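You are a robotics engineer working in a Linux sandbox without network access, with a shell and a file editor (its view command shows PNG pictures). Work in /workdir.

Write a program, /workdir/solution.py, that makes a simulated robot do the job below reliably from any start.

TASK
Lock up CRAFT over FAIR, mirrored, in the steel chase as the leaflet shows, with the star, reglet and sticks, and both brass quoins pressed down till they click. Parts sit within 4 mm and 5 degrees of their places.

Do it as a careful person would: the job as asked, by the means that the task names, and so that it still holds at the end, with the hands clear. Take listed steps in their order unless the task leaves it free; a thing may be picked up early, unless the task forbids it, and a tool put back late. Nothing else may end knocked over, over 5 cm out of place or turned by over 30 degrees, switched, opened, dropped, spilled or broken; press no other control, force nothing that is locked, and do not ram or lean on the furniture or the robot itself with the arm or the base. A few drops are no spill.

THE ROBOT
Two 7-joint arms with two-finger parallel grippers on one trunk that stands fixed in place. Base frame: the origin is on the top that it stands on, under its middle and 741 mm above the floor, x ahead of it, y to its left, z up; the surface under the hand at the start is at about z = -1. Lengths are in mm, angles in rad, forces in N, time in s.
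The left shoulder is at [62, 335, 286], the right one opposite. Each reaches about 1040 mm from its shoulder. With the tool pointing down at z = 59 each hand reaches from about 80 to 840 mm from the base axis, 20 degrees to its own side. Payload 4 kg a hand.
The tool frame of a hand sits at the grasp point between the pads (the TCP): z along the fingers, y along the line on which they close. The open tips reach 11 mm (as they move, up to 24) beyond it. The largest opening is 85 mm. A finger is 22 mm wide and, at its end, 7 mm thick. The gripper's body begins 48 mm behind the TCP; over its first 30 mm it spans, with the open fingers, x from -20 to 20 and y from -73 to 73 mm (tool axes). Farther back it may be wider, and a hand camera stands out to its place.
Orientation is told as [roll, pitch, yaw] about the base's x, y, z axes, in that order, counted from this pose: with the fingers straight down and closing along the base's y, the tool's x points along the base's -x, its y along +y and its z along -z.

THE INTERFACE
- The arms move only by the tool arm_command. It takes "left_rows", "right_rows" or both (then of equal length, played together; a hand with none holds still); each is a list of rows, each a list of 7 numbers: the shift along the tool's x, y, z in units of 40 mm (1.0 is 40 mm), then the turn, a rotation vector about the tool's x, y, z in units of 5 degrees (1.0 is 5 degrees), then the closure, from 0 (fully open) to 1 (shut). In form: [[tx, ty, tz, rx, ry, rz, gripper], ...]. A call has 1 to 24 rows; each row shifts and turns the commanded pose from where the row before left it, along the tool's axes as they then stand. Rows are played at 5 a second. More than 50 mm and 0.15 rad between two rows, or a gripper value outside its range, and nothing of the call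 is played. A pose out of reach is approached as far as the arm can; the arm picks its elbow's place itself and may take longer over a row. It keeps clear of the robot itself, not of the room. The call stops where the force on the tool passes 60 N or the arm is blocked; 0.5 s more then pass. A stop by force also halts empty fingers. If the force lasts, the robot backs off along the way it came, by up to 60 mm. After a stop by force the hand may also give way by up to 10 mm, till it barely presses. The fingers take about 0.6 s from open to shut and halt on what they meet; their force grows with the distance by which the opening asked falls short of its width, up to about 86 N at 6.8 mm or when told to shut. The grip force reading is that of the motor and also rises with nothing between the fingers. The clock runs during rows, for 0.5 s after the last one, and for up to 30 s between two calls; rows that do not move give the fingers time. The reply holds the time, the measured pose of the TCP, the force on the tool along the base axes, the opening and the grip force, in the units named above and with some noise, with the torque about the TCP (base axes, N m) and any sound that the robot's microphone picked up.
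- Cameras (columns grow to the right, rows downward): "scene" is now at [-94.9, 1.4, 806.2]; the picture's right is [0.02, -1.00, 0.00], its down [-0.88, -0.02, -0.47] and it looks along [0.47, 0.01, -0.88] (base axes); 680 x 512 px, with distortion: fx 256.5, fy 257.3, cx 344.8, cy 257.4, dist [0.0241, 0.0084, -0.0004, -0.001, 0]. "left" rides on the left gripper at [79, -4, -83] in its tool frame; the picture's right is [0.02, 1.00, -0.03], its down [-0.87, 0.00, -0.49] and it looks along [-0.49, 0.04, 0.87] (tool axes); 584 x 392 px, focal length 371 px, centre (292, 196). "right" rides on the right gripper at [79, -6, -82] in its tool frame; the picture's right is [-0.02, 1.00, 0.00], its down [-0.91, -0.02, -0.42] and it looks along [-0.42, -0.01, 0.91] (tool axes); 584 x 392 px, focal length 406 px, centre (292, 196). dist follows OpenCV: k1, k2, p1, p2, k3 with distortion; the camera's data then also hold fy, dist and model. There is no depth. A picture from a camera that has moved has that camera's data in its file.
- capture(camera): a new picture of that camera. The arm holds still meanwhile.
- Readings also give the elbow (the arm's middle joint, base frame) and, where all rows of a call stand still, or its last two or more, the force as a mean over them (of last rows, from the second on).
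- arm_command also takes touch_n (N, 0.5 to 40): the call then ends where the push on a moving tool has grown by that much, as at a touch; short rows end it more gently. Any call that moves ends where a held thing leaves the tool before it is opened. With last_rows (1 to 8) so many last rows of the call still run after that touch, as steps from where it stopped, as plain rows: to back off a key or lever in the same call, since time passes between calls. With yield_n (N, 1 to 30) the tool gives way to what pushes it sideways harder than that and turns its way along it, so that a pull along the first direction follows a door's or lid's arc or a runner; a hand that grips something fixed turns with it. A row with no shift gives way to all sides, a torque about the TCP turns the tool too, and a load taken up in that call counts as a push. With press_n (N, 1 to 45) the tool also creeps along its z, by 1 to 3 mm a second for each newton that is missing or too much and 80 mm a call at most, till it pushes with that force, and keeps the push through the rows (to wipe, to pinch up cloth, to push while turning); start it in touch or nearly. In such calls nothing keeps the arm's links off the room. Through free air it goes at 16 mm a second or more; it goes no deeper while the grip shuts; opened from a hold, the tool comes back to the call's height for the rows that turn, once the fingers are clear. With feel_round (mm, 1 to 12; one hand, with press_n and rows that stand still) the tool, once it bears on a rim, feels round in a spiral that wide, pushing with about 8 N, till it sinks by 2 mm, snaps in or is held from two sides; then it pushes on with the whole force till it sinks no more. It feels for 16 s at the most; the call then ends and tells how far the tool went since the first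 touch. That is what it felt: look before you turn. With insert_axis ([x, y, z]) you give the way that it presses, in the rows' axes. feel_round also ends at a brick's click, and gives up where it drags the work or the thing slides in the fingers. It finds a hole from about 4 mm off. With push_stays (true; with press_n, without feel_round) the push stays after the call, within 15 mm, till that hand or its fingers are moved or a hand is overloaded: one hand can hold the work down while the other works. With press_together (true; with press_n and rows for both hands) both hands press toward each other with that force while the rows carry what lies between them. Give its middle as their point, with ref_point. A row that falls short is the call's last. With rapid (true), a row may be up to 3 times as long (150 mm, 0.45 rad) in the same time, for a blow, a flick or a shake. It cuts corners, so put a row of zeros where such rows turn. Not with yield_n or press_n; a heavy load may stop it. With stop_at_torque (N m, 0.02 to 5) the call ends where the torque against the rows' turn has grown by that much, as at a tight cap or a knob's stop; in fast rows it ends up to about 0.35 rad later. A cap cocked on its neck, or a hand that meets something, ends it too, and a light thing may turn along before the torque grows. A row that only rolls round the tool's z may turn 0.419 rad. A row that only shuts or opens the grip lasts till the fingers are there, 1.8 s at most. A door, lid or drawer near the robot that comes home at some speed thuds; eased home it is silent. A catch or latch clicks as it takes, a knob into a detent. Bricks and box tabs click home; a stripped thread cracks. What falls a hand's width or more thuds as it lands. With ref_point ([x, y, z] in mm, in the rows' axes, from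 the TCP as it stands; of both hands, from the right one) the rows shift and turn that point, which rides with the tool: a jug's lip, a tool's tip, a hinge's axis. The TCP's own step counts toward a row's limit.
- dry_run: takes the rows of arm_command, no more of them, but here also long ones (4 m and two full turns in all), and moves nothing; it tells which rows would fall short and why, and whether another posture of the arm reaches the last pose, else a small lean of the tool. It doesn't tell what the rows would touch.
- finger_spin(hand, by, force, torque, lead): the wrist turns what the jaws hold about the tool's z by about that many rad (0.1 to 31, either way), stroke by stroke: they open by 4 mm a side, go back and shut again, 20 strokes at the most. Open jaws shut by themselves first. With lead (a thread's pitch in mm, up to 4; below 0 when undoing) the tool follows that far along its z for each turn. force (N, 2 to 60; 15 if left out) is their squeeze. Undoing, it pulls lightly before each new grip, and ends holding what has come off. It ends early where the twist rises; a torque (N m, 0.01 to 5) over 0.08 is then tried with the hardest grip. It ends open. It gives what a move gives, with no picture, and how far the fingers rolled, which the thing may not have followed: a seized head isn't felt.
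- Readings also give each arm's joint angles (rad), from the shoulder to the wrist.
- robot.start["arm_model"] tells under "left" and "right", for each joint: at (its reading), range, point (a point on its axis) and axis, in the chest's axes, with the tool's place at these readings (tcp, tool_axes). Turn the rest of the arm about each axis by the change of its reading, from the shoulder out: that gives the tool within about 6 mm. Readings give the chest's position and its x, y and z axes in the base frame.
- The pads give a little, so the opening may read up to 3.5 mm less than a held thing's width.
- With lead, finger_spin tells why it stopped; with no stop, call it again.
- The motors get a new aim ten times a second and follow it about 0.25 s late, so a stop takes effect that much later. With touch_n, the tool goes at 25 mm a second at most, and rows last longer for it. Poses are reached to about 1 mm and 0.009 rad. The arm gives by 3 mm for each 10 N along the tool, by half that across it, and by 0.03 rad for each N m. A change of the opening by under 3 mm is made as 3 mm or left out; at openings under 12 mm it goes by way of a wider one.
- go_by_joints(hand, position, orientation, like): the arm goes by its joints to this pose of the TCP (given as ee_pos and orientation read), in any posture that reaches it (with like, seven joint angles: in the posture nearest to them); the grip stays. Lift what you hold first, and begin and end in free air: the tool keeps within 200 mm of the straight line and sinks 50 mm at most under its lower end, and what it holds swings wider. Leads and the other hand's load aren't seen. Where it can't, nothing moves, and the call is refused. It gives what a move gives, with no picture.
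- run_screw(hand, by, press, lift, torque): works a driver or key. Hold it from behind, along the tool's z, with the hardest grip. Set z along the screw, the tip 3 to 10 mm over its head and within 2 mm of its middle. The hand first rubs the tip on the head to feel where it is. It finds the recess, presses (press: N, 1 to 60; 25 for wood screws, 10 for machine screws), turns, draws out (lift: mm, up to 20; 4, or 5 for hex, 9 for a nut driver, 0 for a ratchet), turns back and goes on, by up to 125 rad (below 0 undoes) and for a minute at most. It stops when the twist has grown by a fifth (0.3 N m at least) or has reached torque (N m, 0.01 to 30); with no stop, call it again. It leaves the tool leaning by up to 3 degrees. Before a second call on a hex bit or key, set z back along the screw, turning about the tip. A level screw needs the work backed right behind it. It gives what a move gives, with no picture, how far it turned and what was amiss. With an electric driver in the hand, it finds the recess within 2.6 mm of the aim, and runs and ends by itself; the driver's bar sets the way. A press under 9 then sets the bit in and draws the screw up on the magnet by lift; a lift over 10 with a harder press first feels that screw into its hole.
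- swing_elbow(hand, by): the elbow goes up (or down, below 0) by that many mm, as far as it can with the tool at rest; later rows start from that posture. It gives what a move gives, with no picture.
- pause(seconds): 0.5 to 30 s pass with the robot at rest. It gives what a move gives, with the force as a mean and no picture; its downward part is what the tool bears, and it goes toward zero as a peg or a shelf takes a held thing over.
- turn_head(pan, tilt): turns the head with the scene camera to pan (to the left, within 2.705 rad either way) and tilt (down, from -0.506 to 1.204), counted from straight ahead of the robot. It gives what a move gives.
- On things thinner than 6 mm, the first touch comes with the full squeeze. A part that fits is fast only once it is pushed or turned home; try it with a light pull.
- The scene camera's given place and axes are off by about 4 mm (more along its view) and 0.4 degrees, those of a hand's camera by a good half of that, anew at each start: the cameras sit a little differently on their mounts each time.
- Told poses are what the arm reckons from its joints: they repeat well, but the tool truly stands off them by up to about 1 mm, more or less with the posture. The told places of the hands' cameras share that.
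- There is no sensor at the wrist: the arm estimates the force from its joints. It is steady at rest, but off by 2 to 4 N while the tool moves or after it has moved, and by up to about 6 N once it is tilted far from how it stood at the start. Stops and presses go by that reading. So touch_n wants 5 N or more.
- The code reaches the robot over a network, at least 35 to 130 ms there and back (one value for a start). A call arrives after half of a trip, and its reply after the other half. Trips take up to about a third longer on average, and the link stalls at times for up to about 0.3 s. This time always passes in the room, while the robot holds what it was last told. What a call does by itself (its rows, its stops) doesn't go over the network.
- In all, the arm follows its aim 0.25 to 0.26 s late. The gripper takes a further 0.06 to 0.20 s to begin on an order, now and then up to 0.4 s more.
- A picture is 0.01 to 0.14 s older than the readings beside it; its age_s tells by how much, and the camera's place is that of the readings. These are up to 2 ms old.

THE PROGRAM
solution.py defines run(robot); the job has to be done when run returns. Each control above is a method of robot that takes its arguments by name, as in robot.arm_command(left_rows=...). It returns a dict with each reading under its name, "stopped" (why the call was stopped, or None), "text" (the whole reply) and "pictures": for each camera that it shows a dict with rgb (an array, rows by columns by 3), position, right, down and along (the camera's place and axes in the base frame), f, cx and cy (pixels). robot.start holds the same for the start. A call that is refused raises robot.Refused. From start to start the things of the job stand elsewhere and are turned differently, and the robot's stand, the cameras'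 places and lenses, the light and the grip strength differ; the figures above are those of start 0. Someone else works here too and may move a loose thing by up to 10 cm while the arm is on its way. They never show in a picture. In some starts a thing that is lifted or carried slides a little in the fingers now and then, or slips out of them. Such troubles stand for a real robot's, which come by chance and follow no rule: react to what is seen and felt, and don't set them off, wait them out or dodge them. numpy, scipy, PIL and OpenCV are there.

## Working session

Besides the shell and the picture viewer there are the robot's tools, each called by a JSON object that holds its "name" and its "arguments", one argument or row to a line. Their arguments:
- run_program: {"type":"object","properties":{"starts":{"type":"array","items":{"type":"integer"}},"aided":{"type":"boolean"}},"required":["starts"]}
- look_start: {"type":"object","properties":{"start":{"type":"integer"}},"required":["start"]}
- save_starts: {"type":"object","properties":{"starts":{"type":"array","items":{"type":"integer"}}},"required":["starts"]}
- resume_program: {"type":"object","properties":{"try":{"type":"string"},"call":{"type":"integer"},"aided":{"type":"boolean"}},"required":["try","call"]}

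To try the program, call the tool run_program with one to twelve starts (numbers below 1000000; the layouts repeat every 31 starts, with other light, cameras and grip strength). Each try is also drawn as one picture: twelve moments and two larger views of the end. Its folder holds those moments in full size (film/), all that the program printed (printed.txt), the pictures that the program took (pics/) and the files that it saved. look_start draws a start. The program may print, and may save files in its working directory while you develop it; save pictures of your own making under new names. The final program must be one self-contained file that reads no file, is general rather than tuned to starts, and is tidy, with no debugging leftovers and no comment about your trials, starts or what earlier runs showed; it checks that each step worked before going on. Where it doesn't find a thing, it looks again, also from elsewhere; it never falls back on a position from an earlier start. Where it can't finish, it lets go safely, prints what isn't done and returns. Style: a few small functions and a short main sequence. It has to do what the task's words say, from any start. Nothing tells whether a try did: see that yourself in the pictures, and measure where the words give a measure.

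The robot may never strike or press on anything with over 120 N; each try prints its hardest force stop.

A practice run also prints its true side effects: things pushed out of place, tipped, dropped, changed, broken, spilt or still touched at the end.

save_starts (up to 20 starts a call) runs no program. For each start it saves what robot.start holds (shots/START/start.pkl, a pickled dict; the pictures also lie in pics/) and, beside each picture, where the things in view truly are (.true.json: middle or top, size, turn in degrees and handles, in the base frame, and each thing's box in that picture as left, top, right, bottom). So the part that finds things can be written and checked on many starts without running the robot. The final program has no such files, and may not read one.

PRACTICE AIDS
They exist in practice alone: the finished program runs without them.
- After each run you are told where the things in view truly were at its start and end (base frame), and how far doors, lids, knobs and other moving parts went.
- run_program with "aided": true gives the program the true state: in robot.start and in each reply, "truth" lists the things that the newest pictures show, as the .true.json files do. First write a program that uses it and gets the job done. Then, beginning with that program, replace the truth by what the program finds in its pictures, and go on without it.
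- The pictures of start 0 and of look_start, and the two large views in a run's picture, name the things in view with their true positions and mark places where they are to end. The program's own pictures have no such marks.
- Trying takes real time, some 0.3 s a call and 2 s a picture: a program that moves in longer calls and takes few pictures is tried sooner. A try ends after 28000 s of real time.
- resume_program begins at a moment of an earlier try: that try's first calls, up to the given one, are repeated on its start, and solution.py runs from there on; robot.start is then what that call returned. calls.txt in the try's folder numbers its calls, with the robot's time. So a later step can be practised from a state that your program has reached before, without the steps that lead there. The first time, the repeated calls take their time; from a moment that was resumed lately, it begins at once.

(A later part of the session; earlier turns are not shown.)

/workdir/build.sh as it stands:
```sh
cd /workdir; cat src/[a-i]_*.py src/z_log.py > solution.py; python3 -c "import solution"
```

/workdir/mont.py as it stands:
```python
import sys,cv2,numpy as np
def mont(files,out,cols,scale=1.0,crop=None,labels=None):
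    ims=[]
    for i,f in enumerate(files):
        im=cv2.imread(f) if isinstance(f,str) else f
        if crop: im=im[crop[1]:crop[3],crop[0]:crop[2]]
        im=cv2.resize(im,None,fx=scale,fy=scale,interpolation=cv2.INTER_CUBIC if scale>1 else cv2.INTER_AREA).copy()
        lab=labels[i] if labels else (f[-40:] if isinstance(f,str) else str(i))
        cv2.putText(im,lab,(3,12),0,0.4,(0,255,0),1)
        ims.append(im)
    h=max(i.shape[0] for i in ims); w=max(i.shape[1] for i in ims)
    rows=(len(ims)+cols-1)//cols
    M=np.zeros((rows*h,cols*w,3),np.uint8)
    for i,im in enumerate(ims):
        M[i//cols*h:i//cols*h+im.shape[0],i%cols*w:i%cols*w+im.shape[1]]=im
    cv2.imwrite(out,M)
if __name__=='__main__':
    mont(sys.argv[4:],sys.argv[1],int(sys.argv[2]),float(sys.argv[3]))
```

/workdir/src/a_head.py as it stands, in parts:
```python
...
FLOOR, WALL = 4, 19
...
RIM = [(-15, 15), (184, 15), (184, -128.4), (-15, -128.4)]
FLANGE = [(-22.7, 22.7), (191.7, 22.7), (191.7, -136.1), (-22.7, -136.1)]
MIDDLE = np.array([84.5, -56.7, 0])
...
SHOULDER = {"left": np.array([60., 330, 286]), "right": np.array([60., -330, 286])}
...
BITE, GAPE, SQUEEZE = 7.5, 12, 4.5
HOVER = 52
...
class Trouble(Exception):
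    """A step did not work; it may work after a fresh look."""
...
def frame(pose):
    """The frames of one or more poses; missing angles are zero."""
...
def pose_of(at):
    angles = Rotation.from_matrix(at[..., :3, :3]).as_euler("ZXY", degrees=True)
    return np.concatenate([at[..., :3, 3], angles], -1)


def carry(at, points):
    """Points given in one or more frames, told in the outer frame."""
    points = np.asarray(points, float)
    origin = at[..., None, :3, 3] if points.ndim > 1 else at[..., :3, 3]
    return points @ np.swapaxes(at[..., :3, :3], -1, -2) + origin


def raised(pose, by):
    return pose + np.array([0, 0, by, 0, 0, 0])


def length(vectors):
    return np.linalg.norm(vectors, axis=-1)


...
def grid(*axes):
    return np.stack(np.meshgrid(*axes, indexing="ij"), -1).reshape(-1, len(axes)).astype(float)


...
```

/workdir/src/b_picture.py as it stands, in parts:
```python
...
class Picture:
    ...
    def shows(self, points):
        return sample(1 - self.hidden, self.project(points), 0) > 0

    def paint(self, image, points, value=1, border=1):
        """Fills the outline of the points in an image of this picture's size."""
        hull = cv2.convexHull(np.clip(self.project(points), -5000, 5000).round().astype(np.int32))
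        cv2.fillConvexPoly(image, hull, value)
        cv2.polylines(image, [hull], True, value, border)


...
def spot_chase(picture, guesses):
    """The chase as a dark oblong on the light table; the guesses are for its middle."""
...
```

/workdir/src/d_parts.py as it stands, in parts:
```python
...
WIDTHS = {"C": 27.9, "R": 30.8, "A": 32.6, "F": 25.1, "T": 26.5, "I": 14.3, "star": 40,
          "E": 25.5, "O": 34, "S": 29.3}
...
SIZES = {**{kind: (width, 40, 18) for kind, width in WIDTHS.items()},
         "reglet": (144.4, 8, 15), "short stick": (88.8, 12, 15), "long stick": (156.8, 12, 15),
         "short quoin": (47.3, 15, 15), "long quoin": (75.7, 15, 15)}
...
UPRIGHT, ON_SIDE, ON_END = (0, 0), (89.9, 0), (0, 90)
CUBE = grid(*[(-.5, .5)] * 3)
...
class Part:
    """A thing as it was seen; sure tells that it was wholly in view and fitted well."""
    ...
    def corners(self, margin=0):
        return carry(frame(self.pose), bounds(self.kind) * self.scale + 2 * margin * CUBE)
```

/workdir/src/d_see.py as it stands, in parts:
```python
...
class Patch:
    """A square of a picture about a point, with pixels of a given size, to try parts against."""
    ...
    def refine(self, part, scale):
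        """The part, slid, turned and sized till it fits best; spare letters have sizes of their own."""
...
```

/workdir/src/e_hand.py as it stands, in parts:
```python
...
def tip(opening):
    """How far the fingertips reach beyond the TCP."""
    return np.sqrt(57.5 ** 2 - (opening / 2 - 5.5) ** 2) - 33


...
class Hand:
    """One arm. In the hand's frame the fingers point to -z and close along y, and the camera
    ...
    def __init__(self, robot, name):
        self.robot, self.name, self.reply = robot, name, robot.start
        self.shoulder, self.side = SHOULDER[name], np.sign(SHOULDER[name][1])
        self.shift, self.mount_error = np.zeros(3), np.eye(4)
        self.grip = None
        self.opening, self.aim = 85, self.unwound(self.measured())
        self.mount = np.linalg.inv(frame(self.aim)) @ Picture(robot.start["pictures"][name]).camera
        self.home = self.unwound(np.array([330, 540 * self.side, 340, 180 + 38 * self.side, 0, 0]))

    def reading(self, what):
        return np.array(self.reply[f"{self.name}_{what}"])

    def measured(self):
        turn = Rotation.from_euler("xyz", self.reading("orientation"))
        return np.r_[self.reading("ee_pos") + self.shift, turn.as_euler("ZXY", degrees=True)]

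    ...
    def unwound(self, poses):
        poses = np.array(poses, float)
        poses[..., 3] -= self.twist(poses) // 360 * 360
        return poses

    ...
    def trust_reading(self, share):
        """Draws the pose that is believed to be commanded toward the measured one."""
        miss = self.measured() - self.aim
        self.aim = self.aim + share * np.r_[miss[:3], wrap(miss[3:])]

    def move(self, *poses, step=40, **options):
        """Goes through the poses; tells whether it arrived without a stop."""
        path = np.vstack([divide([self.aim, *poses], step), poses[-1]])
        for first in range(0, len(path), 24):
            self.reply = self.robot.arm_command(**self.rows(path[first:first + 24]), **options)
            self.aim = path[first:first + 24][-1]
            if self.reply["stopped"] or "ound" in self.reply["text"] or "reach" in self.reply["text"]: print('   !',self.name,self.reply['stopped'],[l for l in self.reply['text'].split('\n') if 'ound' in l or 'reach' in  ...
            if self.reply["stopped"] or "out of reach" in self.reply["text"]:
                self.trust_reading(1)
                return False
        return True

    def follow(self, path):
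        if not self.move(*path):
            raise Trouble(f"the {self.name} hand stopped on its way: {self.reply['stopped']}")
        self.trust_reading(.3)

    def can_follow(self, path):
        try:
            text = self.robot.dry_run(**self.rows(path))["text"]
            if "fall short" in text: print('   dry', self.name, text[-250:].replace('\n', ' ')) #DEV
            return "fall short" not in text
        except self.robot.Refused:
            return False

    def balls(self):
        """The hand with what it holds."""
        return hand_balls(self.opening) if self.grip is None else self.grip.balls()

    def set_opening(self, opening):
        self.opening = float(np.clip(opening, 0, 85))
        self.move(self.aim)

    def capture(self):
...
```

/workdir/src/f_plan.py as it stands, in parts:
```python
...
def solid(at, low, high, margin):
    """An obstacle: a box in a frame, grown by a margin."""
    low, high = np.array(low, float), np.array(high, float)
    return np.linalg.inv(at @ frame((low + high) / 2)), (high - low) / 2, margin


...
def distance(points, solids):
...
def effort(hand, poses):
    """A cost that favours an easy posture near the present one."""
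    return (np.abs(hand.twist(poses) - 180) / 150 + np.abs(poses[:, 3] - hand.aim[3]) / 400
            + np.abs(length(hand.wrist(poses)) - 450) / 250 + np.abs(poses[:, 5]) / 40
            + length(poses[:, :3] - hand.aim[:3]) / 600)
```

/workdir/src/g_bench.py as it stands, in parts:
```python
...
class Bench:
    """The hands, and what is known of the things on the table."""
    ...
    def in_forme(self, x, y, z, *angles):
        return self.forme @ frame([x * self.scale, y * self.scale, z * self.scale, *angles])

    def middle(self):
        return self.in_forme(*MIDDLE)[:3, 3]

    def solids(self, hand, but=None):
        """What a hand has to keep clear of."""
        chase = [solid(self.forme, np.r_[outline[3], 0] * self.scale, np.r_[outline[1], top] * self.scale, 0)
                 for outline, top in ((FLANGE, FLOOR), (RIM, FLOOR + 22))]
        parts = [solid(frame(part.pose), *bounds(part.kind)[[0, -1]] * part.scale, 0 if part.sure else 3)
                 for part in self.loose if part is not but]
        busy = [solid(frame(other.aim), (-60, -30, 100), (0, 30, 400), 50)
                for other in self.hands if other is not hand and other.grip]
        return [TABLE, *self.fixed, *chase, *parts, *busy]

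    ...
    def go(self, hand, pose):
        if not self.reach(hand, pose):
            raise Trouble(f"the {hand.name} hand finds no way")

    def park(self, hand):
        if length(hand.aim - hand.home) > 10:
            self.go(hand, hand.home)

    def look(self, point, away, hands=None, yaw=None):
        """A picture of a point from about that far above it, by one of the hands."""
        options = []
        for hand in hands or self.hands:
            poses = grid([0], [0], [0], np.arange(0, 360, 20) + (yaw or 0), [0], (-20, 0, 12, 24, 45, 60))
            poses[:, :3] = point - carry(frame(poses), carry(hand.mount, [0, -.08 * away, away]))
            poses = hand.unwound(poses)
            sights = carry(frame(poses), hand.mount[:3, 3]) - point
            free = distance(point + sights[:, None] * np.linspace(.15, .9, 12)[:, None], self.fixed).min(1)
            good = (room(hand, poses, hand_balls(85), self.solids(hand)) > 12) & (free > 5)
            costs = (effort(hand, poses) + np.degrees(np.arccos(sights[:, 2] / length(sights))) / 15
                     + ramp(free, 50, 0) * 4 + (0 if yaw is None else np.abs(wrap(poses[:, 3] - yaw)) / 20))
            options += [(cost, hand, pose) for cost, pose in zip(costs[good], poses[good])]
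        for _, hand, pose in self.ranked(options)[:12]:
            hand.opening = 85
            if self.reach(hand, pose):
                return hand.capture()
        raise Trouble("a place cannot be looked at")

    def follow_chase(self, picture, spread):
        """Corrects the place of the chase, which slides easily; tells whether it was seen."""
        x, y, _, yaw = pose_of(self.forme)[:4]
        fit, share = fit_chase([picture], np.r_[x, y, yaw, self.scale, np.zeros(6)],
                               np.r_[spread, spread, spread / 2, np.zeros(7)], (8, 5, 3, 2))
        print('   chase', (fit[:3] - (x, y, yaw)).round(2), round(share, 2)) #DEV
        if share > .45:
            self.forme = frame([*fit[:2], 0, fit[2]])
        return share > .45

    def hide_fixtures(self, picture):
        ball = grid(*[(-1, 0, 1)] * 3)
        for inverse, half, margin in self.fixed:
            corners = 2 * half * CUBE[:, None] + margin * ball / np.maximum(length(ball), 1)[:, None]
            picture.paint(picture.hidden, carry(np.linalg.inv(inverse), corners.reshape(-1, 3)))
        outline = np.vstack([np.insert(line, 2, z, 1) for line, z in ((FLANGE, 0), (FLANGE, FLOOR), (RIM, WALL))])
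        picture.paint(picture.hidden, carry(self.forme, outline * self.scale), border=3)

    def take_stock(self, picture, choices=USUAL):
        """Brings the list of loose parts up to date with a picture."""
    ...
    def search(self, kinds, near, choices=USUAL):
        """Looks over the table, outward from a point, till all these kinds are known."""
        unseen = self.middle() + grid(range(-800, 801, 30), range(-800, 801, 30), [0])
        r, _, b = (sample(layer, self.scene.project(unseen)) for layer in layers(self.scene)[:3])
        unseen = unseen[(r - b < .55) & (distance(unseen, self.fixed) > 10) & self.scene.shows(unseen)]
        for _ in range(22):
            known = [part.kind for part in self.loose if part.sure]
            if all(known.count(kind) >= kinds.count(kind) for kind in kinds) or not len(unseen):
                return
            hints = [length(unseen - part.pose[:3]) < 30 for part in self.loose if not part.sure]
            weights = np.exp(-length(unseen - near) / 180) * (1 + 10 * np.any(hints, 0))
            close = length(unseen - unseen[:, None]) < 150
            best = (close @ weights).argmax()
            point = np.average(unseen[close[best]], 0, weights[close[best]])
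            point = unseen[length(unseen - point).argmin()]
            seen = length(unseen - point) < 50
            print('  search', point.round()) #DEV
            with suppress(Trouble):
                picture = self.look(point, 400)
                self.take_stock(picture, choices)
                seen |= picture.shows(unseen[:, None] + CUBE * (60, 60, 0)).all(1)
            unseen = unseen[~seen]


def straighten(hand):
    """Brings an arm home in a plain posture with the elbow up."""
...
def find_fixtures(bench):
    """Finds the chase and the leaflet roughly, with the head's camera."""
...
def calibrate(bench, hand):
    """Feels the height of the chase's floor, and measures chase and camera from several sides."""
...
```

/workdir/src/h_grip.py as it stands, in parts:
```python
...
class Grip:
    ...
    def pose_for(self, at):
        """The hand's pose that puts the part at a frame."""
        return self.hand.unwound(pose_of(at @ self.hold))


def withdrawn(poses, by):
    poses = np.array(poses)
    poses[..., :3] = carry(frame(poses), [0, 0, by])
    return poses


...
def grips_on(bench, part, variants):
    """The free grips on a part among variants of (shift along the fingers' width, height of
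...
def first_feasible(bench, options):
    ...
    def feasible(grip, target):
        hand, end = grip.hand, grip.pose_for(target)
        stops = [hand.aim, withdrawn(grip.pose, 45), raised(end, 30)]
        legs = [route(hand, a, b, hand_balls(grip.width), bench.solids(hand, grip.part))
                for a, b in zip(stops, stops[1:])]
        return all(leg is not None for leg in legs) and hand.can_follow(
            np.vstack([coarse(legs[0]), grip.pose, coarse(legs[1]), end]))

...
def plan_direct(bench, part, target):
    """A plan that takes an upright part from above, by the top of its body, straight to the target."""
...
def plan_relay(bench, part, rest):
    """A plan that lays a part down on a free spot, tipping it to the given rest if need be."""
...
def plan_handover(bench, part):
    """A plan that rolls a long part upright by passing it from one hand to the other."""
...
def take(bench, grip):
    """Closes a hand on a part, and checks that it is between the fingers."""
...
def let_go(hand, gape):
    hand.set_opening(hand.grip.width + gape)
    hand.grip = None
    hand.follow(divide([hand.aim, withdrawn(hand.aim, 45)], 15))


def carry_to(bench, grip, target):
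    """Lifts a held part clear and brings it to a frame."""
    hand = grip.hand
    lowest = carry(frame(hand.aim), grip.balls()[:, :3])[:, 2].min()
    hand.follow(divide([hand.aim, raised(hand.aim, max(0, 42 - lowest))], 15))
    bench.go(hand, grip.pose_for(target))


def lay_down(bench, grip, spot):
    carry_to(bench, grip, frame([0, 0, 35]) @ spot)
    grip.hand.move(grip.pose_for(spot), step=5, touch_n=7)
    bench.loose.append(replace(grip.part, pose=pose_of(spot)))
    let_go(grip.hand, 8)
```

```bash
cd /workdir && head -50 runs/010_start5/log.txt | cut -c1-330; cat vis.py; ls runs/010_start5/pics | head -12; df -h . | tail -1
```

```text
fixtures [332.    48.    -4.    93.75   1.09] 0.8018497439496979 527.8584364647096 53.77747867355799 273.75 0.9975000000000002 0.4908816677050793
   ! left stopped in row 17 (left hand): the force on the tool changed by as much as was asked; the commanded pose now lies on the row's line, as far along as the tool got []
calibrated left [0.   0.   5.55] [329.    42.     0.   -86.25   1.09] [384.78 133.94 -86.17   1.1   -0.03  -0.53   5.25  -0.03  -0.01  -0.04] 1.096 0.8491484184914841
   ! right stopped in row 17 (right hand): the force on the tool changed by as much as was asked; the commanded pose now lies on the row's line, as far along as the tool got []
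calibrated right [0.   0.   5.76] [330.98  42.92   0.   -86.17   1.08] [385.9  134.7  -86.26   1.1    0.66   1.09  -1.71   0.01   0.32   0.13] 1.101 0.841642228739003
  search [310.  48.   0.]
   saw [('A', [302, 206, -3, 0, 0], 154, False, ('R', 77)), ('C', [158, -115, 296, 0, 0], 149, False, ('S', 38)), ('T', [167, -31, 190, 0, 0], 128, False, ('E', 34)), ('long stick', [467, 52, 102, 0, 0], 257, True, ('short stick', 115)), ('I', [266, -131, 10, 0, 0], 142, True, ('F', 99))]
  search [310. 138.   0.]
   saw [('O', [367, 270, 218, 90, 0], 50, False, ('E', 5)), ('T', [167, -30, 187, 0, 0], 151, False, ('E', 35)), ('A', [302, 206, -2, 0, 0], 176, True, ('O', 75)), ('reglet', [253, 325, 90, 0, 0], 131, False, ('A', 124)), ('short stick', [109, 333, 90, 0, 0], 54, False, ('E', 3))]
  search [250. -72.   0.]
   saw [('T', [167, -31, 188, 0, 0], 176, True, ('E', 50)), ('S', [442, -250, 130, 0, 0], 113, False, ('C', 2)), ('C', [158, -115, 296, 0, 0], 189, True, ('S', 48)), ('F', [443, -114, 63, 0, 0], 164, True, ('E', 21)), ('F', [356, -237, 204, 0, 0], 95, False, ('E', 13)), ('short stick', [283, -296, 110, 0, 0], 115, True, ('long q
  search [370.  18.   0.]
   saw [('reglet', [251, 326, 92, 0, 0], 105, False, ('O', 69)), ('F', [356, -236, 205, 0, 0], 108, False, ('E', 9))]
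  search [ 400. -252.    0.]
   saw [('A', [569, -356, 292, 0, 0], 221, True, ('O', 76)), ('F', [357, -237, 206, 0, 0], 158, True, ('E', 24)), ('R', [473, -343, 271, 0, 0], 174, True, ('F', 63)), ('S', [442, -251, 308, 0, 0], 132, True, ('C', 21))]
  search [400. 168.   0.]
   saw [('star', [423, 430, 158, 0, 0], 283, True, ('O', 137)), ('O', [364, 270, 42, 90, 0], 164, True, ('E', 91)), ('short quoin', [468, 331, 301, 90, 0], 76, True, ('E', 27)), ('reglet', [251, 324, 90, 0, 0], 189, True, ('I', 168))]
  search [310. -12.   0.]
   saw [('E', [-68, -110, 4, 180, 0], 90, False, ('O', 7))]
  search [430.  18.   0.]
   saw [('long stick', [465, 53, 102, 0, 0], 141, True, ('reglet', 6))]
  search [370.  78.   0.]
   saw []
  search [340. -72.   0.]
   saw []
  search [220.  78.   0.]
   saw []
  search [160. 408.   0.]
   saw [('long stick', [78, 713, 4, 0, 0], 142, False, ('short stick', 26)), ('long stick', [-99, 434, 94, 0, 0], 157, False, ('short stick', 51)), ('long quoin', [298, 425, 264, 90, 0], 101, True, ('short quoin', 39)), ('R', [228, 436, 148, 0, 0], 202, True, ('S', 98)), ('short stick', [108, 335, 90, 0, 0], 70, False, ('star', 
T 0 168.1
  plan [('left', [167.0, -31.0, 34.0, 8.0, 0.0, 0.0], np.float64(44.0), [361.0, 114.0, 76.0, 94.0, 0.0, 0.0])]
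   saw [('T', [166, -31, 187, 0, 0], 169, True, ('E', 32))]
  plan [('left', [166.0, -31.0, 34.0, 7.0, 0.0, 0.0], np.float64(44.0), [361.0, 114.0, 76.0, 94.0, 0.0, 0.0])]
   gap 44.5 44.0 46.2 [-0.7 -0.2  0. ] [-0.06  0.1   0.25]
   held [ 0.66 -0.66 -1.5 ] 1.0 104
   chase [-0.73 -0.3   0.11] 0.6
   slide True [-0.33 -1.88 -0.5 ]
   slide True [-0.3  -2.99 -0.2 ]
   slide True [ 1.74 -3.93 -0.9 ]
   slide True [ 0.35 -2.23 -0.7 ]
   chase [ 0.08 -0.07 -0.04] 0.71
   CHECK T [ 0.2  -0.56  1.  ] 85
F 0 201.2
  plan [('left', [443.0, -114.0, 34.0, 243.0, 0.0, 0.0], np.float64(44.0), [362.0, 85.0, 76.0, 94.0, 0.0, 0.0])]
   saw [('F', [441, -114, 64, 0, 0], 157, True, ('E', 16))]
  plan [('left', [441.0, -114.0, 34.0, 244.0, 0.0, 0.0], np.float64(44.0), [362.0, 85.0, 76.0, 94.0, 0.0, 0.0])]
   gap 44.5 44.0 45.9 [-1.2  1.5 -0.4] [0.26 0.27 0.25]
   held [ 0.66 -0.66  1.  ] 1.045 83
   chase [0.06 0.07 0.07] 0.51
   slide True [-0.67 -1.06  0.2 ]
import glob, pickle, os, sys, time
import dev
from mont import mont
for _f in sorted(glob.glob('/workdir/src/[a-f]_*.py')): exec(compile(open(_f).read(),_f,'exec'))
np.set_printoptions(suppress=True, precision=2, linewidth=200)
def mask_fingers(picture,gap):
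    y, z = gap / 2, -tip(gap)
    pad = [(y, z), (y + 7, z), (y + 14, z + 7), (y + 14, z + 45), (y, z + 45)]
    links = [(y, z + 40), (y + 34, z + 38), (70, 62), (10, 62)]
    for side, (outline, half) in itertools.product((-1, 1), ((pad, 11), (links, 17))):
        corners = [(x, side * y, z) for y, z in outline for x in (-half, half)]
        picture.paint(picture.hidden, carry(picture.hand, corners), border=7)
def runpics(run):
    s=int(run.split('start')[-1]); st=dev.start(s); cal=pickle.load(open(run+'/cal.pkl','rb')); out=[]
    for f in sorted(glob.glob(run+'/pics/*.png')):
        n=os.path.basename(f)[:-4]; h=n.split('_')[1]
        if h=='scene' or n.startswith('000'): continue
        p=Picture(dev.load(f)); p.file=f; p.start=s
        H=np.eye(4); H[:3,:3]=Rotation.from_euler('xyz',st[h+'_orientation']).as_matrix(); H[:3,3]=st[h+'_ee_pos']
        mount=np.linalg.inv(H)@Picture(st['pictures'][h]).camera
        shift,x=cal[h]; p.hand=frame(shift)@p.camera@np.linalg.inv(mount)
        p.camera=frame(shift)@p.camera@frame(x[4:]); p.cal=x; p.leaf=cal['leaf']
        mask_fingers(p,85); out.append(p)
    return out
RUNS=sorted(glob.glob('/workdir/runs/00[78]_*'))
def rect(p,at,half,res,z):
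    X=grid(np.arange(half[1],-half[1]-1e-6,-res),np.arange(-half[0],half[0]+1e-6,res),[z])[:,[1,0,2]]
    h=len(np.arange(half[1],-half[1]-1e-6,-res))
    uv=p.project(carry(at,X)).reshape(h,-1,2).astype(np.float32)
    return cv2.remap(p.rgb,uv[...,0],uv[...,1],cv2.INTER_CUBIC), p.shows(carry(at,X)).mean()
000_left.json
000_left.png
000_right.json
000_right.png
000_scene.json
000_scene.png
012_scene.json
012_scene.png
023_left.json
023_left.png
027_left.json
027_left.png
/dev/vda        252G  2.0G   80G   3% /
```

```bash
cd /workdir && python3 - <<'E'
import re
def sub(f,a,b):
    s=open(f).read(); assert s.count(a)==1,(f,a,s.count(a)); open(f,'w').write(s.replace(a,b))
sub('src/h_grip.py','''all(leg is not None for leg in legs) and hand.can_follow(
            np.vstack(''','''all(leg is not None for leg in legs) and bench.can_follow(
            hand, np.vstack(''')
sub('src/h_grip.py','''    hand.set_opening(hand.grip.width + gape)
    hand.grip = None
''','''    width, hand.grip = hand.grip.width, None
    hand.set_opening(width + gape)
''')
sub('src/h_grip.py','''    options = []
    for grip in grips_on(bench, part, grid((0, -20, 20), [SIZES[part.kind][2] / 2 * bench.scale - BITE], [0], [0])):''','''    tips, options = SIZES[part.kind][2] / 2 * bench.scale - (5.5 if "stick" in part.kind else BITE), []
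    for grip in grips_on(bench, part, grid((0, -20, 20), [tips], [0], [0])):''')
sub('src/e_hand.py','''            if self.reply["stopped"] or "ound" in self.reply["text"] or "reach" in self.reply["text"]: print('   !',self.name,self.reply['stopped'],[l for l in self.reply['text'].split('\\n') if 'ound' in l or 'reach' in l]) #DEV
''','''            self.clicks += "click" in self.reply["text"]
            if self.grip and not self.holds():
                self.trust_reading(1)
                raise Trouble(f"the {self.grip.part.kind} has left the fingers")
''')
sub('src/e_hand.py','''        self.grip = None
''','''        self.grip, self.clicks = None, 0
''')
sub('src/e_hand.py','''    def balls(self):
''','''    def holds(self):
        return self.grip is not None and self.reading("finger_gap") > self.grip.width - 2.5

    def balls(self):
''')
sub('src/g_bench.py','''        unseen = unseen[(r - b < .55) & (distance(unseen, self.fixed) > 10) & self.scene.shows(unseen)]
''','''        unseen = unseen[(r - b < .55) & (distance(unseen, self.fixed + self.chase()) > 15) & self.scene.shows(unseen)]
''')
sub('src/g_bench.py','''                picture = self.look(point, 400)
                self.take_stock(picture, choices)
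                seen |= picture.shows(unseen[:, None] + CUBE * (60, 60, 0)).all(1)
''','''                picture = self.look(point, 400)
                framed = picture.shows(unseen[:, None] + CUBE * (60, 60, 0)).all(1)
                self.take_stock(picture, choices)
                seen |= framed & picture.shows(unseen)
''')
sub('src/g_bench.py','''    def solids(self, hand, but=None):
        """What a hand has to keep clear of."""
        chase = [solid(self.forme, np.r_[outline[3], 0] * self.scale, np.r_[outline[1], top] * self.scale, 0)
                 for outline, top in ((FLANGE, FLOOR), (RIM, FLOOR + 22))]
''','''    def chase(self):
        return [solid(self.forme, np.r_[outline[3], 0] * self.scale, np.r_[outline[1], top] * self.scale, 0)
                for outline, top in ((FLANGE, FLOOR), (RIM, FLOOR + 22))]

    def solids(self, hand, but=None):
        """What a hand has to keep clear of."""
''')
sub('src/g_bench.py','*self.fixed, *chase, *parts','*self.fixed, *self.chase(), *parts')
sub('src/g_bench.py','''            hand.opening = 85
''','''            hand.opening = hand.opening if hand.grip else 85
''')
sub('src/g_bench.py','''    def hide_fixtures(self''','''    def view_chase(self, hand):
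        """A picture of the whole chase, which is sought farther off if it has been moved."""
        for away in (280, 480, 280, 480, 280):
            picture = self.look(self.middle(), away, [hand])
            if self.follow_chase(picture, 3) and away < 400:
                return picture
            guesses = np.r_[self.middle(), pose_of(self.forme)[3], self.scale]
            rough, fit = spot_chase(picture, guesses + grid(*[range(-120, 121, 20)] * 2, [0], range(-45, 46, 15), [0]))
            if fit > .5:
                self.forme = frame(rough[:4]) @ frame(-MIDDLE * self.scale)
        raise Trouble("the chase is not seen")

    def hide_fixtures(self''')
sub('src/g_bench.py','''        if share > .45:
            self.forme = frame([*fit[:2], 0, fit[2]])
        return share > .45''','''        if share > .45:
            self.forme = frame([*fit[:2], 0, fit[2]])
        return share > .3''')
sub('src/g_bench.py','''        outline = np.vstack([np.insert''','''        for shoulder in SHOULDER.values():
            picture.paint(picture.hidden, shoulder * (1, 1, 0) + CUBE * (108, 108, 16))
        outline = np.vstack([np.insert''')
E
cat > src/i_job.py <<'E'
# ---------------------------------------------------------------- the job

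@dataclass
class Place:
    """Where a part belongs in the forme, how high the fingertips are as it is let go, and its
    way there: steps of x, y and z off that pose and of the dip of its leading end."""
    kind: str
    x: float
    y: float
    yaw: float
    tips: float
    way: list


def line_of_type(kinds, y, tips):
    """Each block slides up against the head or the reglet, then left against its neighbour."""
    ends, way = np.cumsum([WIDTHS[kind] for kind in kinds]), [(9, -5, 0, 0), (9, 1.3, 0, 0), (-1.3, 1.3, 0, 0)]
    return [Place(kind, end - WIDTHS[kind] / 2, y, 0, tips, way) for kind, end in zip(kinds, ends)]


# A stick slides in over the rim, packs the type, backs off and dips one end into its slot.
PLACES = [*line_of_type("CRAFT"[::-1], -20, WALL + 1.5),
          Place("reglet", 72.2, -44, 0, FLOOR + 9, [(8, -24, 0, 0), (-2.5, -24, 0, 0), (-1.2, -24, 0, 0)]),
          *line_of_type(["star", *"FAIR"[::-1]], -68, FLOOR + 19),
          Place("short stick", 148.9, -44.4, -90, FLOOR + 23,
                [(8, -7, 2.5, 0), (-1.5, -7, 2.5, 0), (3, -7, 2.5, 0), (3, -7, .5, 6), (3, 2, .5, 6), (3, 1, 0, 0)]),
          Place("long stick", 78.4, -94, 0, FLOOR + 23,
                [(8, -7, 2.5, 0), (8, 1.5, 2.5, 0), (8, -2.1, 2.5, 0), (8, -2.1, .5, 4), (-2, -2.1, .5, 4),
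                 (.4, -2.1, .5, 4), (.4, -2.1, 0, 0)]),
          Place("short quoin", 165.7, -44.8, 90, WALL + 2, [(0, 0, 0, 0)]),
          Place("long quoin", 72.6, -110.1, 0, WALL + 2, [(0, 0, 0, 0)])]


def over(bench, place, x, y, height, dip=0):
    """The frame of a part off its place, with its middle at a height."""
    return bench.in_forme(place.x, place.y, 0) @ frame([x, y, height, place.yaw, 0, -dip])


def plan_for(bench, part, place):
    plan = (plan_direct(bench, part, over(bench, place, *place.way[0][:2], HOVER)) or plan_relay(bench, part, UPRIGHT)
            or (plan_relay(bench, part, ON_SIDE) if part.kind in WIDTHS else plan_handover(bench, part)))
    if not plan:
        raise Trouble(f"the {part.kind} cannot be reached")
    print('  plan', [(g.hand.name, g.pose.round().tolist(), round(float(g.width), 1), g.pose_for(t).round().tolist()) for g, t in plan]) #DEV
    return plan


def known(bench, kind, near):
    parts = [part for part in bench.loose if part.kind == kind and part.sure]
    if not parts:
        raise Trouble(f"no {kind} is found")
    return min(parts, key=lambda part: length(part.pose[:3] - near))


def fetch(bench, place):
    """Finds the part, turns it upright if need be, and holds it over its place."""
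    for _ in range(4):
        bench.search([place.kind], bench.last_seen)
        part = known(bench, place.kind, bench.middle())
        grip, bench.last_seen = plan_for(bench, part, place)[0][0], part.pose[:3]
        picture = bench.look(part.pose[:3], 190 + SIZES[part.kind][0] * .7, [grip.hand], grip.pose[3])
        bench.loose.remove(part)
        bench.take_stock(picture)
        (grip, target), *second = plan_for(bench, known(bench, place.kind, part.pose[:3]), place)
        take(bench, grip)
        grip.hand.capture() #DEV
        for taker, spot in second:
            carry_to(bench, grip, target)
            take(bench, taker)
            taker.hand.capture() #DEV
            let_go(grip.hand, 10)
            bench.park(grip.hand)
            grip, target = taker, spot
        if target[2, 3] > HOVER - 1:
            carry_to(bench, grip, target)
            return grip
        lay_down(bench, grip, target)
    raise Trouble(f"the {place.kind} does not come to lie handily")


def set_in(bench, grip, place):
    """Lowers a held part beside its place, slides it home and lets go."""
    hand = grip.hand
    picture = hand.capture()
    held = Part(place.kind, pose_of(picture.hand @ np.linalg.inv(grip.hold)), bench.scale)
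    again = Patch(picture, held.pose[:3], .6).refine(held, bench.scale) #DEV
    print('   held', pose_of(np.linalg.inv(frame(held.pose)) @ frame(again.pose))[[0, 1, 3]], round(again.scale / bench.scale, 3), round(again.score)) #DEV
    picture.paint(picture.hidden, held.corners(3))
    if not bench.follow_chase(picture, 1.5):
        bench.view_chase(hand)
        bench.go(hand, grip.pose_for(over(bench, place, *place.way[0][:2], HOVER)))
    height = place.tips * bench.scale + tip(grip.width) - grip.hold[2, 3]
    first, *others = [grip.pose_for(over(bench, place, x, y, height + z, dip)) for x, y, z, dip in place.way]
    ok = hand.move(raised(first, 20), first, step=4, touch_n=8)
    print('   down', ok, (hand.measured() - first)[2].round(1), bench.forme[:3, :3].T @ hand.reading("wrist_force")) #DEV
    if hand.measured()[2] > first[2] + 3:
        raise Trouble(f"the {place.kind} does not go down")
    for pose in others: #DEV
        ok = hand.move(pose, step=3, touch_n=16) #DEV
        print('   slide', ok, bench.forme[:3, :3].T @ hand.reading("wrist_force")) #DEV
    let_go(hand, 3)


def push_reglet(bench, hand, place):
    """Pushes the reglet against the first line with the sides of both fingers."""
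    hand.opening = 70
    poses = [pose_of(bench.in_forme(place.x, y, FLOOR, 90) @ frame([0, 0, tip(70) + 2.5]) @ frame([-11, 0, 0])) for y in (-76, -47, -52)]
    turn = min((0, 180), key=lambda turn: effort(hand, hand.unwound(poses + np.array([0, 0, 0, turn, 0, 0])))[0])
    start, end, back = hand.unwound(poses + np.array([0, 0, 0, turn, 0, 0]))
    bench.go(hand, raised(start, 35))
    print('   push', hand.move(start, step=5, touch_n=7), hand.move(end, step=3, touch_n=9), hand.reading("wrist_force"))
    hand.follow([back, raised(back, 45)])


def press(bench, hand, place):
    """Presses a stick or quoin down with the shut fingers, and feels that it is home."""
    quoin = "quoin" in place.kind
    hand.set_opening(0)
    home = np.r_[carry(over(bench, place, 0, 0, (WALL + 6 * quoin) * bench.scale), [0, 0 if quoin else -8 * np.sign(place.yaw + 1), tip(0)]), hand.aim[3:]]
    hand.follow([raised(home, 24)])
    hand.move(raised(home, -4), step=2.5, touch_n=6)
    print('   touch', (hand.measured()[2] - home[2]).round(1), hand.reading("wrist_force"), hand.clicks) #DEV
    if quoin and hand.measured()[2] < home[2] + 10:
        for force in (20, 40):
            hand.move(*[hand.aim] * 6, press_n=force)
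            hand.trust_reading(1)
            print('   press', (hand.measured()[2] - home[2]).round(1), hand.reading("wrist_force"), hand.clicks) #DEV
    hand.follow([raised(home, 45)])


def check(bench, hand, place):
    picture = bench.view_chase(hand)
    due = Part(place.kind, pose_of(bench.in_forme(place.x, place.y, FLOOR + SIZES[place.kind][2] / 2, place.yaw)), bench.scale)
    seen = Patch(picture, due.pose[:3], .6).refine(due, bench.scale)
    print('   CHECK', place.kind, pose_of(np.linalg.inv(frame(due.pose)) @ frame(seen.pose))[[0, 1, 3]], round(seen.score))


def recover(bench):
    """Frees the hands after a failed step; what is still held goes back to where it lay."""
    for hand in bench.hands:
        with suppress(Trouble):
            if hand.holds():
                lay_down(bench, hand.grip, frame(hand.grip.part.pose))
        with suppress(Trouble):
            if hand.grip:
                hand.capture() #DEV
                bench.last_seen = hand.aim[:3] * (1, 1, 0)
                let_go(hand, 8)
                bench.look(bench.last_seen, 300) #DEV
            elif hand.aim[2] < 80:
                hand.move(withdrawn(hand.aim, 50), step=15)


def run(robot):
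    bench = Bench(robot)
    for hand in bench.hands:
        hand.move(np.r_[hand.aim[:2], 400, hand.aim[3:]])
    for hand in bench.hands:
        straighten(hand)
    find_fixtures(bench)
    for hand in bench.hands:
        calibrate(bench, hand)
    bench.last_seen = bench.middle()
    bench.search([place.kind for place in PLACES], bench.middle())
    for place in PLACES:
        for attempt in range(3):
            print(place.kind, attempt, max(h.reply['clock'] for h in bench.hands))
            bench.whim = attempt
            try:
                grip = fetch(bench, place)
                set_in(bench, grip, place)
                if place.kind == "reglet":
                    push_reglet(bench, grip.hand, place)
                elif place.kind not in WIDTHS:
                    press(bench, grip.hand, place)
                check(bench, grip.hand, place)
                break
            except Trouble as trouble:
                print('TROUBLE', trouble)
                recover(bench)
    for hand in bench.hands:
        bench.park(hand)


E
cat > src/z_log.py <<'E'
import builtins as _b, pickle as _p, time as _t, traceback as _tb
np.set_printoptions(suppress=True, precision=2, linewidth=200)
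_S = dict(calls=0, pics=0, meta=[], bench=None, t0=_t.time())
def print(*a):
    with open('log.txt','a') as f: _b.print(f"{_S['calls']}/{_S['pics']}", *a, file=f)
_KNOWN = ('clock','ee_pos','orientation','wrist_force','mean force','torque','finger_gap','grip_force','joint angles','elbow','joints allow','chest ','head pan')
class _Spy:
    def __init__(s, robot): s._r = robot; s.start = robot.start; s.Refused = robot.Refused
    def __getattr__(s, name):
        def call(**k):
            r = getattr(s._r, name)(**k); _S['calls'] += 1
            odd = [l[:150] for l in r['text'].split('\n') if not any(w in l.split(':')[0] for w in _KNOWN) and 'as much as was asked' not in l]
            if odd and name not in ('dry_run', 'capture'): print('   !', odd)
            return r
        return call
_cap, _init, _run = Hand.capture, Bench.__init__, run
def _capture(self):
    p = _cap(self); b = _S['bench']; _S['pics'] += 1
    _S['meta'].append(dict(name=self.name, camera=p.camera, hand=p.hand, gap=float(self.reading('finger_gap')), call=_S['calls'], forme=b.forme, scale=b.scale, fixed=b.fixed,
        loose=[(q.kind, q.pose, q.scale, q.score, q.sure) for q in b.loose], grip=self.grip and (self.grip.part.kind, self.grip.hold), cal=[(h.shift, h.mount_error) for h in b.hands]))
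    _p.dump(_S['meta'], open('meta.pkl', 'wb'))
    return p
def _binit(self, robot): _S['bench'] = self; _init(self, robot)
Hand.capture, Bench.__init__ = _capture, _binit
def run(robot):
    try: _run(_Spy(robot))
    except Exception: print('CRASH', _tb.format_exc())
    print('END', round(_t.time() - _S['t0']), round(_t.process_time()))
E
sed -i 's/text\[-250:\].replace(.\\n., . .))/text[text.find("(row"):][:70])/' src/e_hand.py; grep -n "dry'" src/e_hand.py; sh build.sh
```

```text
99:            if "fall short" in text: print('   dry', self.name, text[text.find("(row"):][:70]) #DEV
```

{"name": "run_program", "arguments": {
  "starts": [36,38,41,33]
}}

```text
start 36: the program ran to its end; ended at 877 s after 624 calls; force stops 0; side effects: none; picture: runs/011_start36/film.png
truly, at the start (base frame, mm): letter c type block middle [158.0, -116.0, 7.0], turned -65.0 degrees; letter r type block middle [228.0, 436.0, 7.0], turned 149.0 degrees; letter a type block middle [301.0, 205.0, 7.0], turned -3.0 degrees; letter f type block middle [441.0, -114.0, 7.0], turned 64.0 degrees; letter t type block middle [167.0, -32.0, 7.0], turned -172.0 degrees; letter f type block middle [356.0, -237.0, 7.0], turned -155.0 degrees; letter a type block middle [568.0, -355.0, 7.0], turned -68.0 degrees; letter i type block middle [265.0, -131.0, 7.0], turned -169.0 degrees; letter r type block middle [473.0, -342.0, 7.0], turned -88.0 degrees; star type block middle [423.0, 431.0, 7.0], turned 69.0 degrees; thin red reglet middle [251.0, 324.0, 3.0], turned 90.0 degrees; short spacing stick middle [283.0, -296.0, 3.0], turned 111.0 degrees; long spacing stick middle [466.0, 53.0, 3.0], turned -79.0 degrees; short quoin middle [466.0, 331.0, 3.0],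 turned 31.0 degrees; long quoin middle [296.0, 425.0, 3.0], turned -96.0 degrees; poster leaflet middle [617.0, 55.0, 135.0], turned -85.0 degrees
truly, at the end (base frame, mm): letter c type block middle [375.0, -8.0, 11.0], turned -86.0 degrees; letter r type block middle [316.0, 70.0, 11.0], turned -86.0 degrees; letter a type block middle [370.0, 60.0, 11.0], turned -86.0 degrees; letter f type block middle [368.0, 91.0, 11.0], turned -86.0 degrees; letter t type block middle [366.0, 120.0, 11.0], turned -86.0 degrees; letter f type block middle [322.0, -13.0, 11.0], turned -86.0 degrees; letter a type block middle [320.0, 19.0, 11.0], turned -86.0 degrees; letter i type block middle [318.0, 45.0, 11.0], turned -86.0 degrees; letter r type block middle [372.0, 25.0, 11.0], turned -86.0 degrees; star type block middle [314.0, 109.0, 11.0], turned 4.0 degrees; thin red reglet middle [344.0, 53.0, 7.0], turned 94.0 degrees; short spacing stick middle [349.0, -33.0, 7.0], turned -177.0 degrees; long spacing stick middle [288.0, 42.0, 7.0], turned -86.0 degrees; short quoin middle [350.0, -49.0, 12.0], turned 94.0 degrees; long quoin middle [386.0, -140.0, 3.0], turned -167.0 degrees; letter o type block middle [366.0, 269.0, 17.0], turned -138.0 degrees

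start 38: the program ran to its end; ended at 1429 s after 762 calls; force stops 0; side effects: none; picture: runs/011_start38/film.png
truly, at the start (base frame, mm): letter c type block middle [323.0, -269.0, 6.0], turned -46.0 degrees; letter r type block middle [241.0, -169.0, 6.0], turned -149.0 degrees; letter a type block middle [95.0, 189.0, 6.0], turned 136.0 degrees; letter f type block middle [176.0, -163.0, 6.0], turned 92.0 degrees; letter t type block middle [17.0, 163.0, 6.0], turned 45.0 degrees; letter f type block middle [128.0, -97.0, 6.0], turned 157.0 degrees; letter a type block middle [190.0, 351.0, 6.0], turned 141.0 degrees; letter i type block middle [297.0, 249.0, 6.0], turned -131.0 degrees; letter r type block middle [-36.0, 317.0, 6.0], turned -75.0 degrees; star type block middle [391.0, -109.0, 6.0], turned 48.0 degrees; thin red reglet middle [452.0, 353.0, 3.0], turned 26.0 degrees; short spacing stick middle [367.0, -301.0, 3.0], turned 73.0 degrees; long spacing stick middle [344.0, 40.0, 3.0], turned 81.0 degrees; short quoin middle [252.0, -288.0, 3.0], turned 133.0 degrees; long quoin middle [231.0, 500.0, 3.0], turned 66.0 degrees; poster leaflet middle [517.0, 62.0, 120.0], turned -87.0 degrees
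truly, at the end (base frame, mm): letter c type block middle [266.0, 5.0, 10.0], turned -86.0 degrees; letter r type block middle [263.0, 34.0, 10.0], turned -86.0 degrees; letter a type block middle [261.0, 65.0, 10.0], turned -86.0 degrees; letter f type block middle [176.0, -163.0, 6.0], turned 92.0 degrees; letter t type block middle [257.0, 119.0, 10.0], turned -86.0 degrees; letter f type block middle [259.0, 93.0, 10.0], turned -86.0 degrees; letter a type block middle [216.0, 31.0, 10.0], turned -86.0 degrees; letter i type block middle [215.0, 54.0, 10.0], turned -86.0 degrees; letter r type block middle [-36.0, 317.0, 6.0], turned -75.0 degrees; star type block middle [211.0, 106.0, 10.0], turned 4.0 degrees; thin red reglet middle [238.0, 59.0, 7.0], turned -86.0 degrees; short spacing stick middle [242.0, -17.0, 7.0], turned 5.0 degrees; long spacing stick middle [187.0, 48.0, 7.0], turned 94.0 degrees; short quoin middle [244.0, -32.0, 10.0], turned 94.0 degrees; long quoin middle [375.0, -223.0, 6.0], turned 60.0 degrees; letter o type block middle [247.0, 312.0, 7.0], turned -108.0 degrees

start 41: the program ran to its end; ended at 837 s after 561 calls; force stops 0; side effects: none; picture: runs/011_start41/film.png
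truly, at the start (base frame, mm): letter c type block middle [254.0, 260.0, 6.0], turned -66.0 degrees; letter r type block middle [246.0, -330.0, 6.0], turned -141.0 degrees; letter a type block middle [363.0, 198.0, 6.0], turned 95.0 degrees; letter f type block middle [145.0, 7.0, 6.0], turned -113.0 degrees; letter t type block middle [348.0, -168.0, 6.0], turned -175.0 degrees; letter f type block middle [272.0, -175.0, 6.0], turned 120.0 degrees; letter a type block middle [202.0, -78.0, 6.0], turned -43.0 degrees; letter i type block middle [207.0, 38.0, 6.0], turned -65.0 degrees; letter r type block middle [457.0, 12.0, 6.0], turned -101.0 degrees; star type block middle [320.0, -268.0, 6.0], turned 27.0 degrees; thin red reglet middle [486.0, -101.0, 2.0], turned 108.0 degrees; short spacing stick middle [336.0, -394.0, 2.0], turned -141.0 degrees; long spacing stick middle [331.0, 438.0, 2.0], turned 168.0 degrees; short quoin middle [335.0, 335.0, 2.0], turned -15.0 degrees; long quoin middle [321.0, 502.0, 2.0], turned -158.0 degrees; letter o type block middle [405.0, 340.0, 6.0], turned -79.0 degrees
truly, at the end (base frame, mm): letter c type block middle [370.0, -7.0, 10.0], turned -92.0 degrees; letter r type block middle [324.0, 66.0, 10.0], turned -92.0 degrees; letter a type block middle [371.0, 53.0, 10.0], turned -92.0 degrees; letter f type block middle [372.0, 81.0, 10.0], turned -92.0 degrees; letter t type block middle [373.0, 107.0, 10.0], turned -92.0 degrees; letter f type block middle [322.0, -7.0, 10.0], turned -92.0 degrees; letter a type block middle [323.0, 21.0, 10.0], turned -92.0 degrees; letter i type block middle [324.0, 44.0, 10.0], turned -92.0 degrees; letter r type block middle [370.0, 22.0, 10.0], turned -92.0 degrees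; star type block middle [325.0, 101.0, 10.0], turned 88.0 degrees; thin red reglet middle [347.0, 50.0, 6.0], turned 88.0 degrees; short spacing stick middle [345.0, -27.0, 6.0], turned -180.0 degrees; long spacing stick middle [298.0, 45.0, 6.0], turned 88.0 degrees; short quoin middle [335.0, 335.0, 2.0], turned -15.0 degrees; long quoin middle [283.0, 51.0, 9.0], turned 89.0 degrees; letter o type block middle [405.0, 340.0, 6.0], turned -79.0 degrees

start 33: the program ran to its end; ended at 2417 s after 921 calls; force stops 0; side effects: none; picture: runs/011_start33/film.png
truly, at the start (base frame, mm): letter c type block middle [463.0, -8.0, 10.0], turned -123.0 degrees; letter r type block middle [476.0, -470.0, 10.0], turned -4.0 degrees; letter a type block middle [359.0, 45.0, 10.0], turned -134.0 degrees; letter f type block middle [211.0, -255.0, 10.0], turned -67.0 degrees; letter f type block middle [524.0, -276.0, 10.0], turned 4.0 degrees; letter a type block middle [107.0, 214.0, 10.0], turned 22.0 degrees; letter i type block middle [428.0, -531.0, 10.0], turned 134.0 degrees; letter r type block middle [399.0, -413.0, 10.0], turned 135.0 degrees; star type block middle [254.0, 71.0, 10.0], turned -172.0 degrees; thin red reglet middle [425.0, 179.0, 6.0], turned -172.0 degrees; short spacing stick middle [292.0, -437.0, 6.0], turned -128.0 degrees; long spacing stick middle [475.0, -166.0, 6.0], turned -96.0 degrees; short quoin middle [147.0, -148.0, 6.0], turned 168.0 degrees; long quoin middle [375.0, 240.0, 6.0], turned 93.0 degrees; letter o type block middle [432.0, 65.0, 9.0], turned -49.0 degrees; letter s type block middle [468.0, -377.0, 9.0], turned -97.0 degrees
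truly, at the end (base frame, mm): letter c type block middle [463.0, -8.0, 10.0], turned -123.0 degrees; letter r type block middle [382.0, -187.0, 14.0], turned -84.0 degrees; letter a type block middle [378.0, -152.0, 14.0], turned -84.0 degrees; letter f type block middle [374.0, -119.0, 14.0], turned -84.0 degrees; letter t type block middle [371.0, -90.0, 14.0], turned -84.0 degrees; letter f type block middle [524.0, -276.0, 10.0], turned 4.0 degrees; letter a type block middle [323.0, -196.0, 14.0], turned -82.0 degrees; letter i type block middle [317.0, -168.0, 14.0], turned 97.0 degrees; letter r type block middle [399.0, -413.0, 10.0], turned 135.0 degrees; star type block middle [305.0, -107.0, 14.0], turned -167.0 degrees; thin red reglet middle [345.0, -160.0, 10.0], turned 103.0 degrees; short spacing stick middle [356.0, -250.0, 19.0], turned -176.0 degrees; long spacing stick middle [497.0, -216.0, 6.0], turned -95.0 degrees; short quoin middle [249.0, 39.0, 10.0], turned 154.0 degrees; long quoin middle [277.0, -168.0, 14.0], turned -84.0 degrees; letter s type block middle [468.0, -377.0, 9.0], turned -97.0 degrees
```

```bash
cd /workdir; for s in 36 41; do echo == $s; grep -n "END\|TROUBLE\|CRASH\|  ! \|touch\|press \|dry\|no way" runs/011_start$s/log.txt | cut -c1-170 | awk '!seen[substr($0,index($0," "),60)]++' | head -50; done
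```

```text
== 36
102:267/46 TROUBLE no R is found
172:394/68    touch -0.4 [ 0.4 -2.1  0.5] 0
189:424/72    touch -0.1 [-0.9 -1.   1.1] 0
201:462/77    ! ['stopped in row 4 (left hand): the held thing left the tool; the commanded pose is now the measured one']
202:462/77 TROUBLE the short quoin has left the fingers
213:486/83 TROUBLE the short quoin does not go down
214:487/83    no way left True [350. -48.  73. 184.   0.   0.] [ 246. -167.   68.  -59.    0.    0.]
228:519/91 TROUBLE no short quoin is found
234:535/93    ! ['stopped in row 11 (left hand): the held thing left the tool; the commanded pose is now the measured one']
235:535/93 TROUBLE the long quoin has left the fingers
251:595/102 TROUBLE the long quoin does not go down
257:616/104    ! ['stopped in row 3 (right hand): the held thing left the tool; the commanded pose is now the measured one']
259:624/106 END 879 63
== 41
45:150/31    no way right True [-199.  -57.  292.  340.    0.   12.] [ 330. -540.  340.  142.    0.    0.]
150:357/66 TROUBLE no I is found
208:462/84    touch -0.3 [ 0.  -1.5  1. ] 0
225:495/88    touch -0.3 [-1.6  1.7  1.9] 0
229:499/89 TROUBLE the short quoin cannot be reached
247:552/95    touch 0.9 [ 0.1 -1.2  0.9] 0
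248:553/95    ! ['heard: snap']
249:553/95    press -0.2 [-2.9 -5.6 19.9] 0
250:554/95    press -0.3 [ -6.2 -11.5  41.9] 0
253:561/96 END 868 81
```

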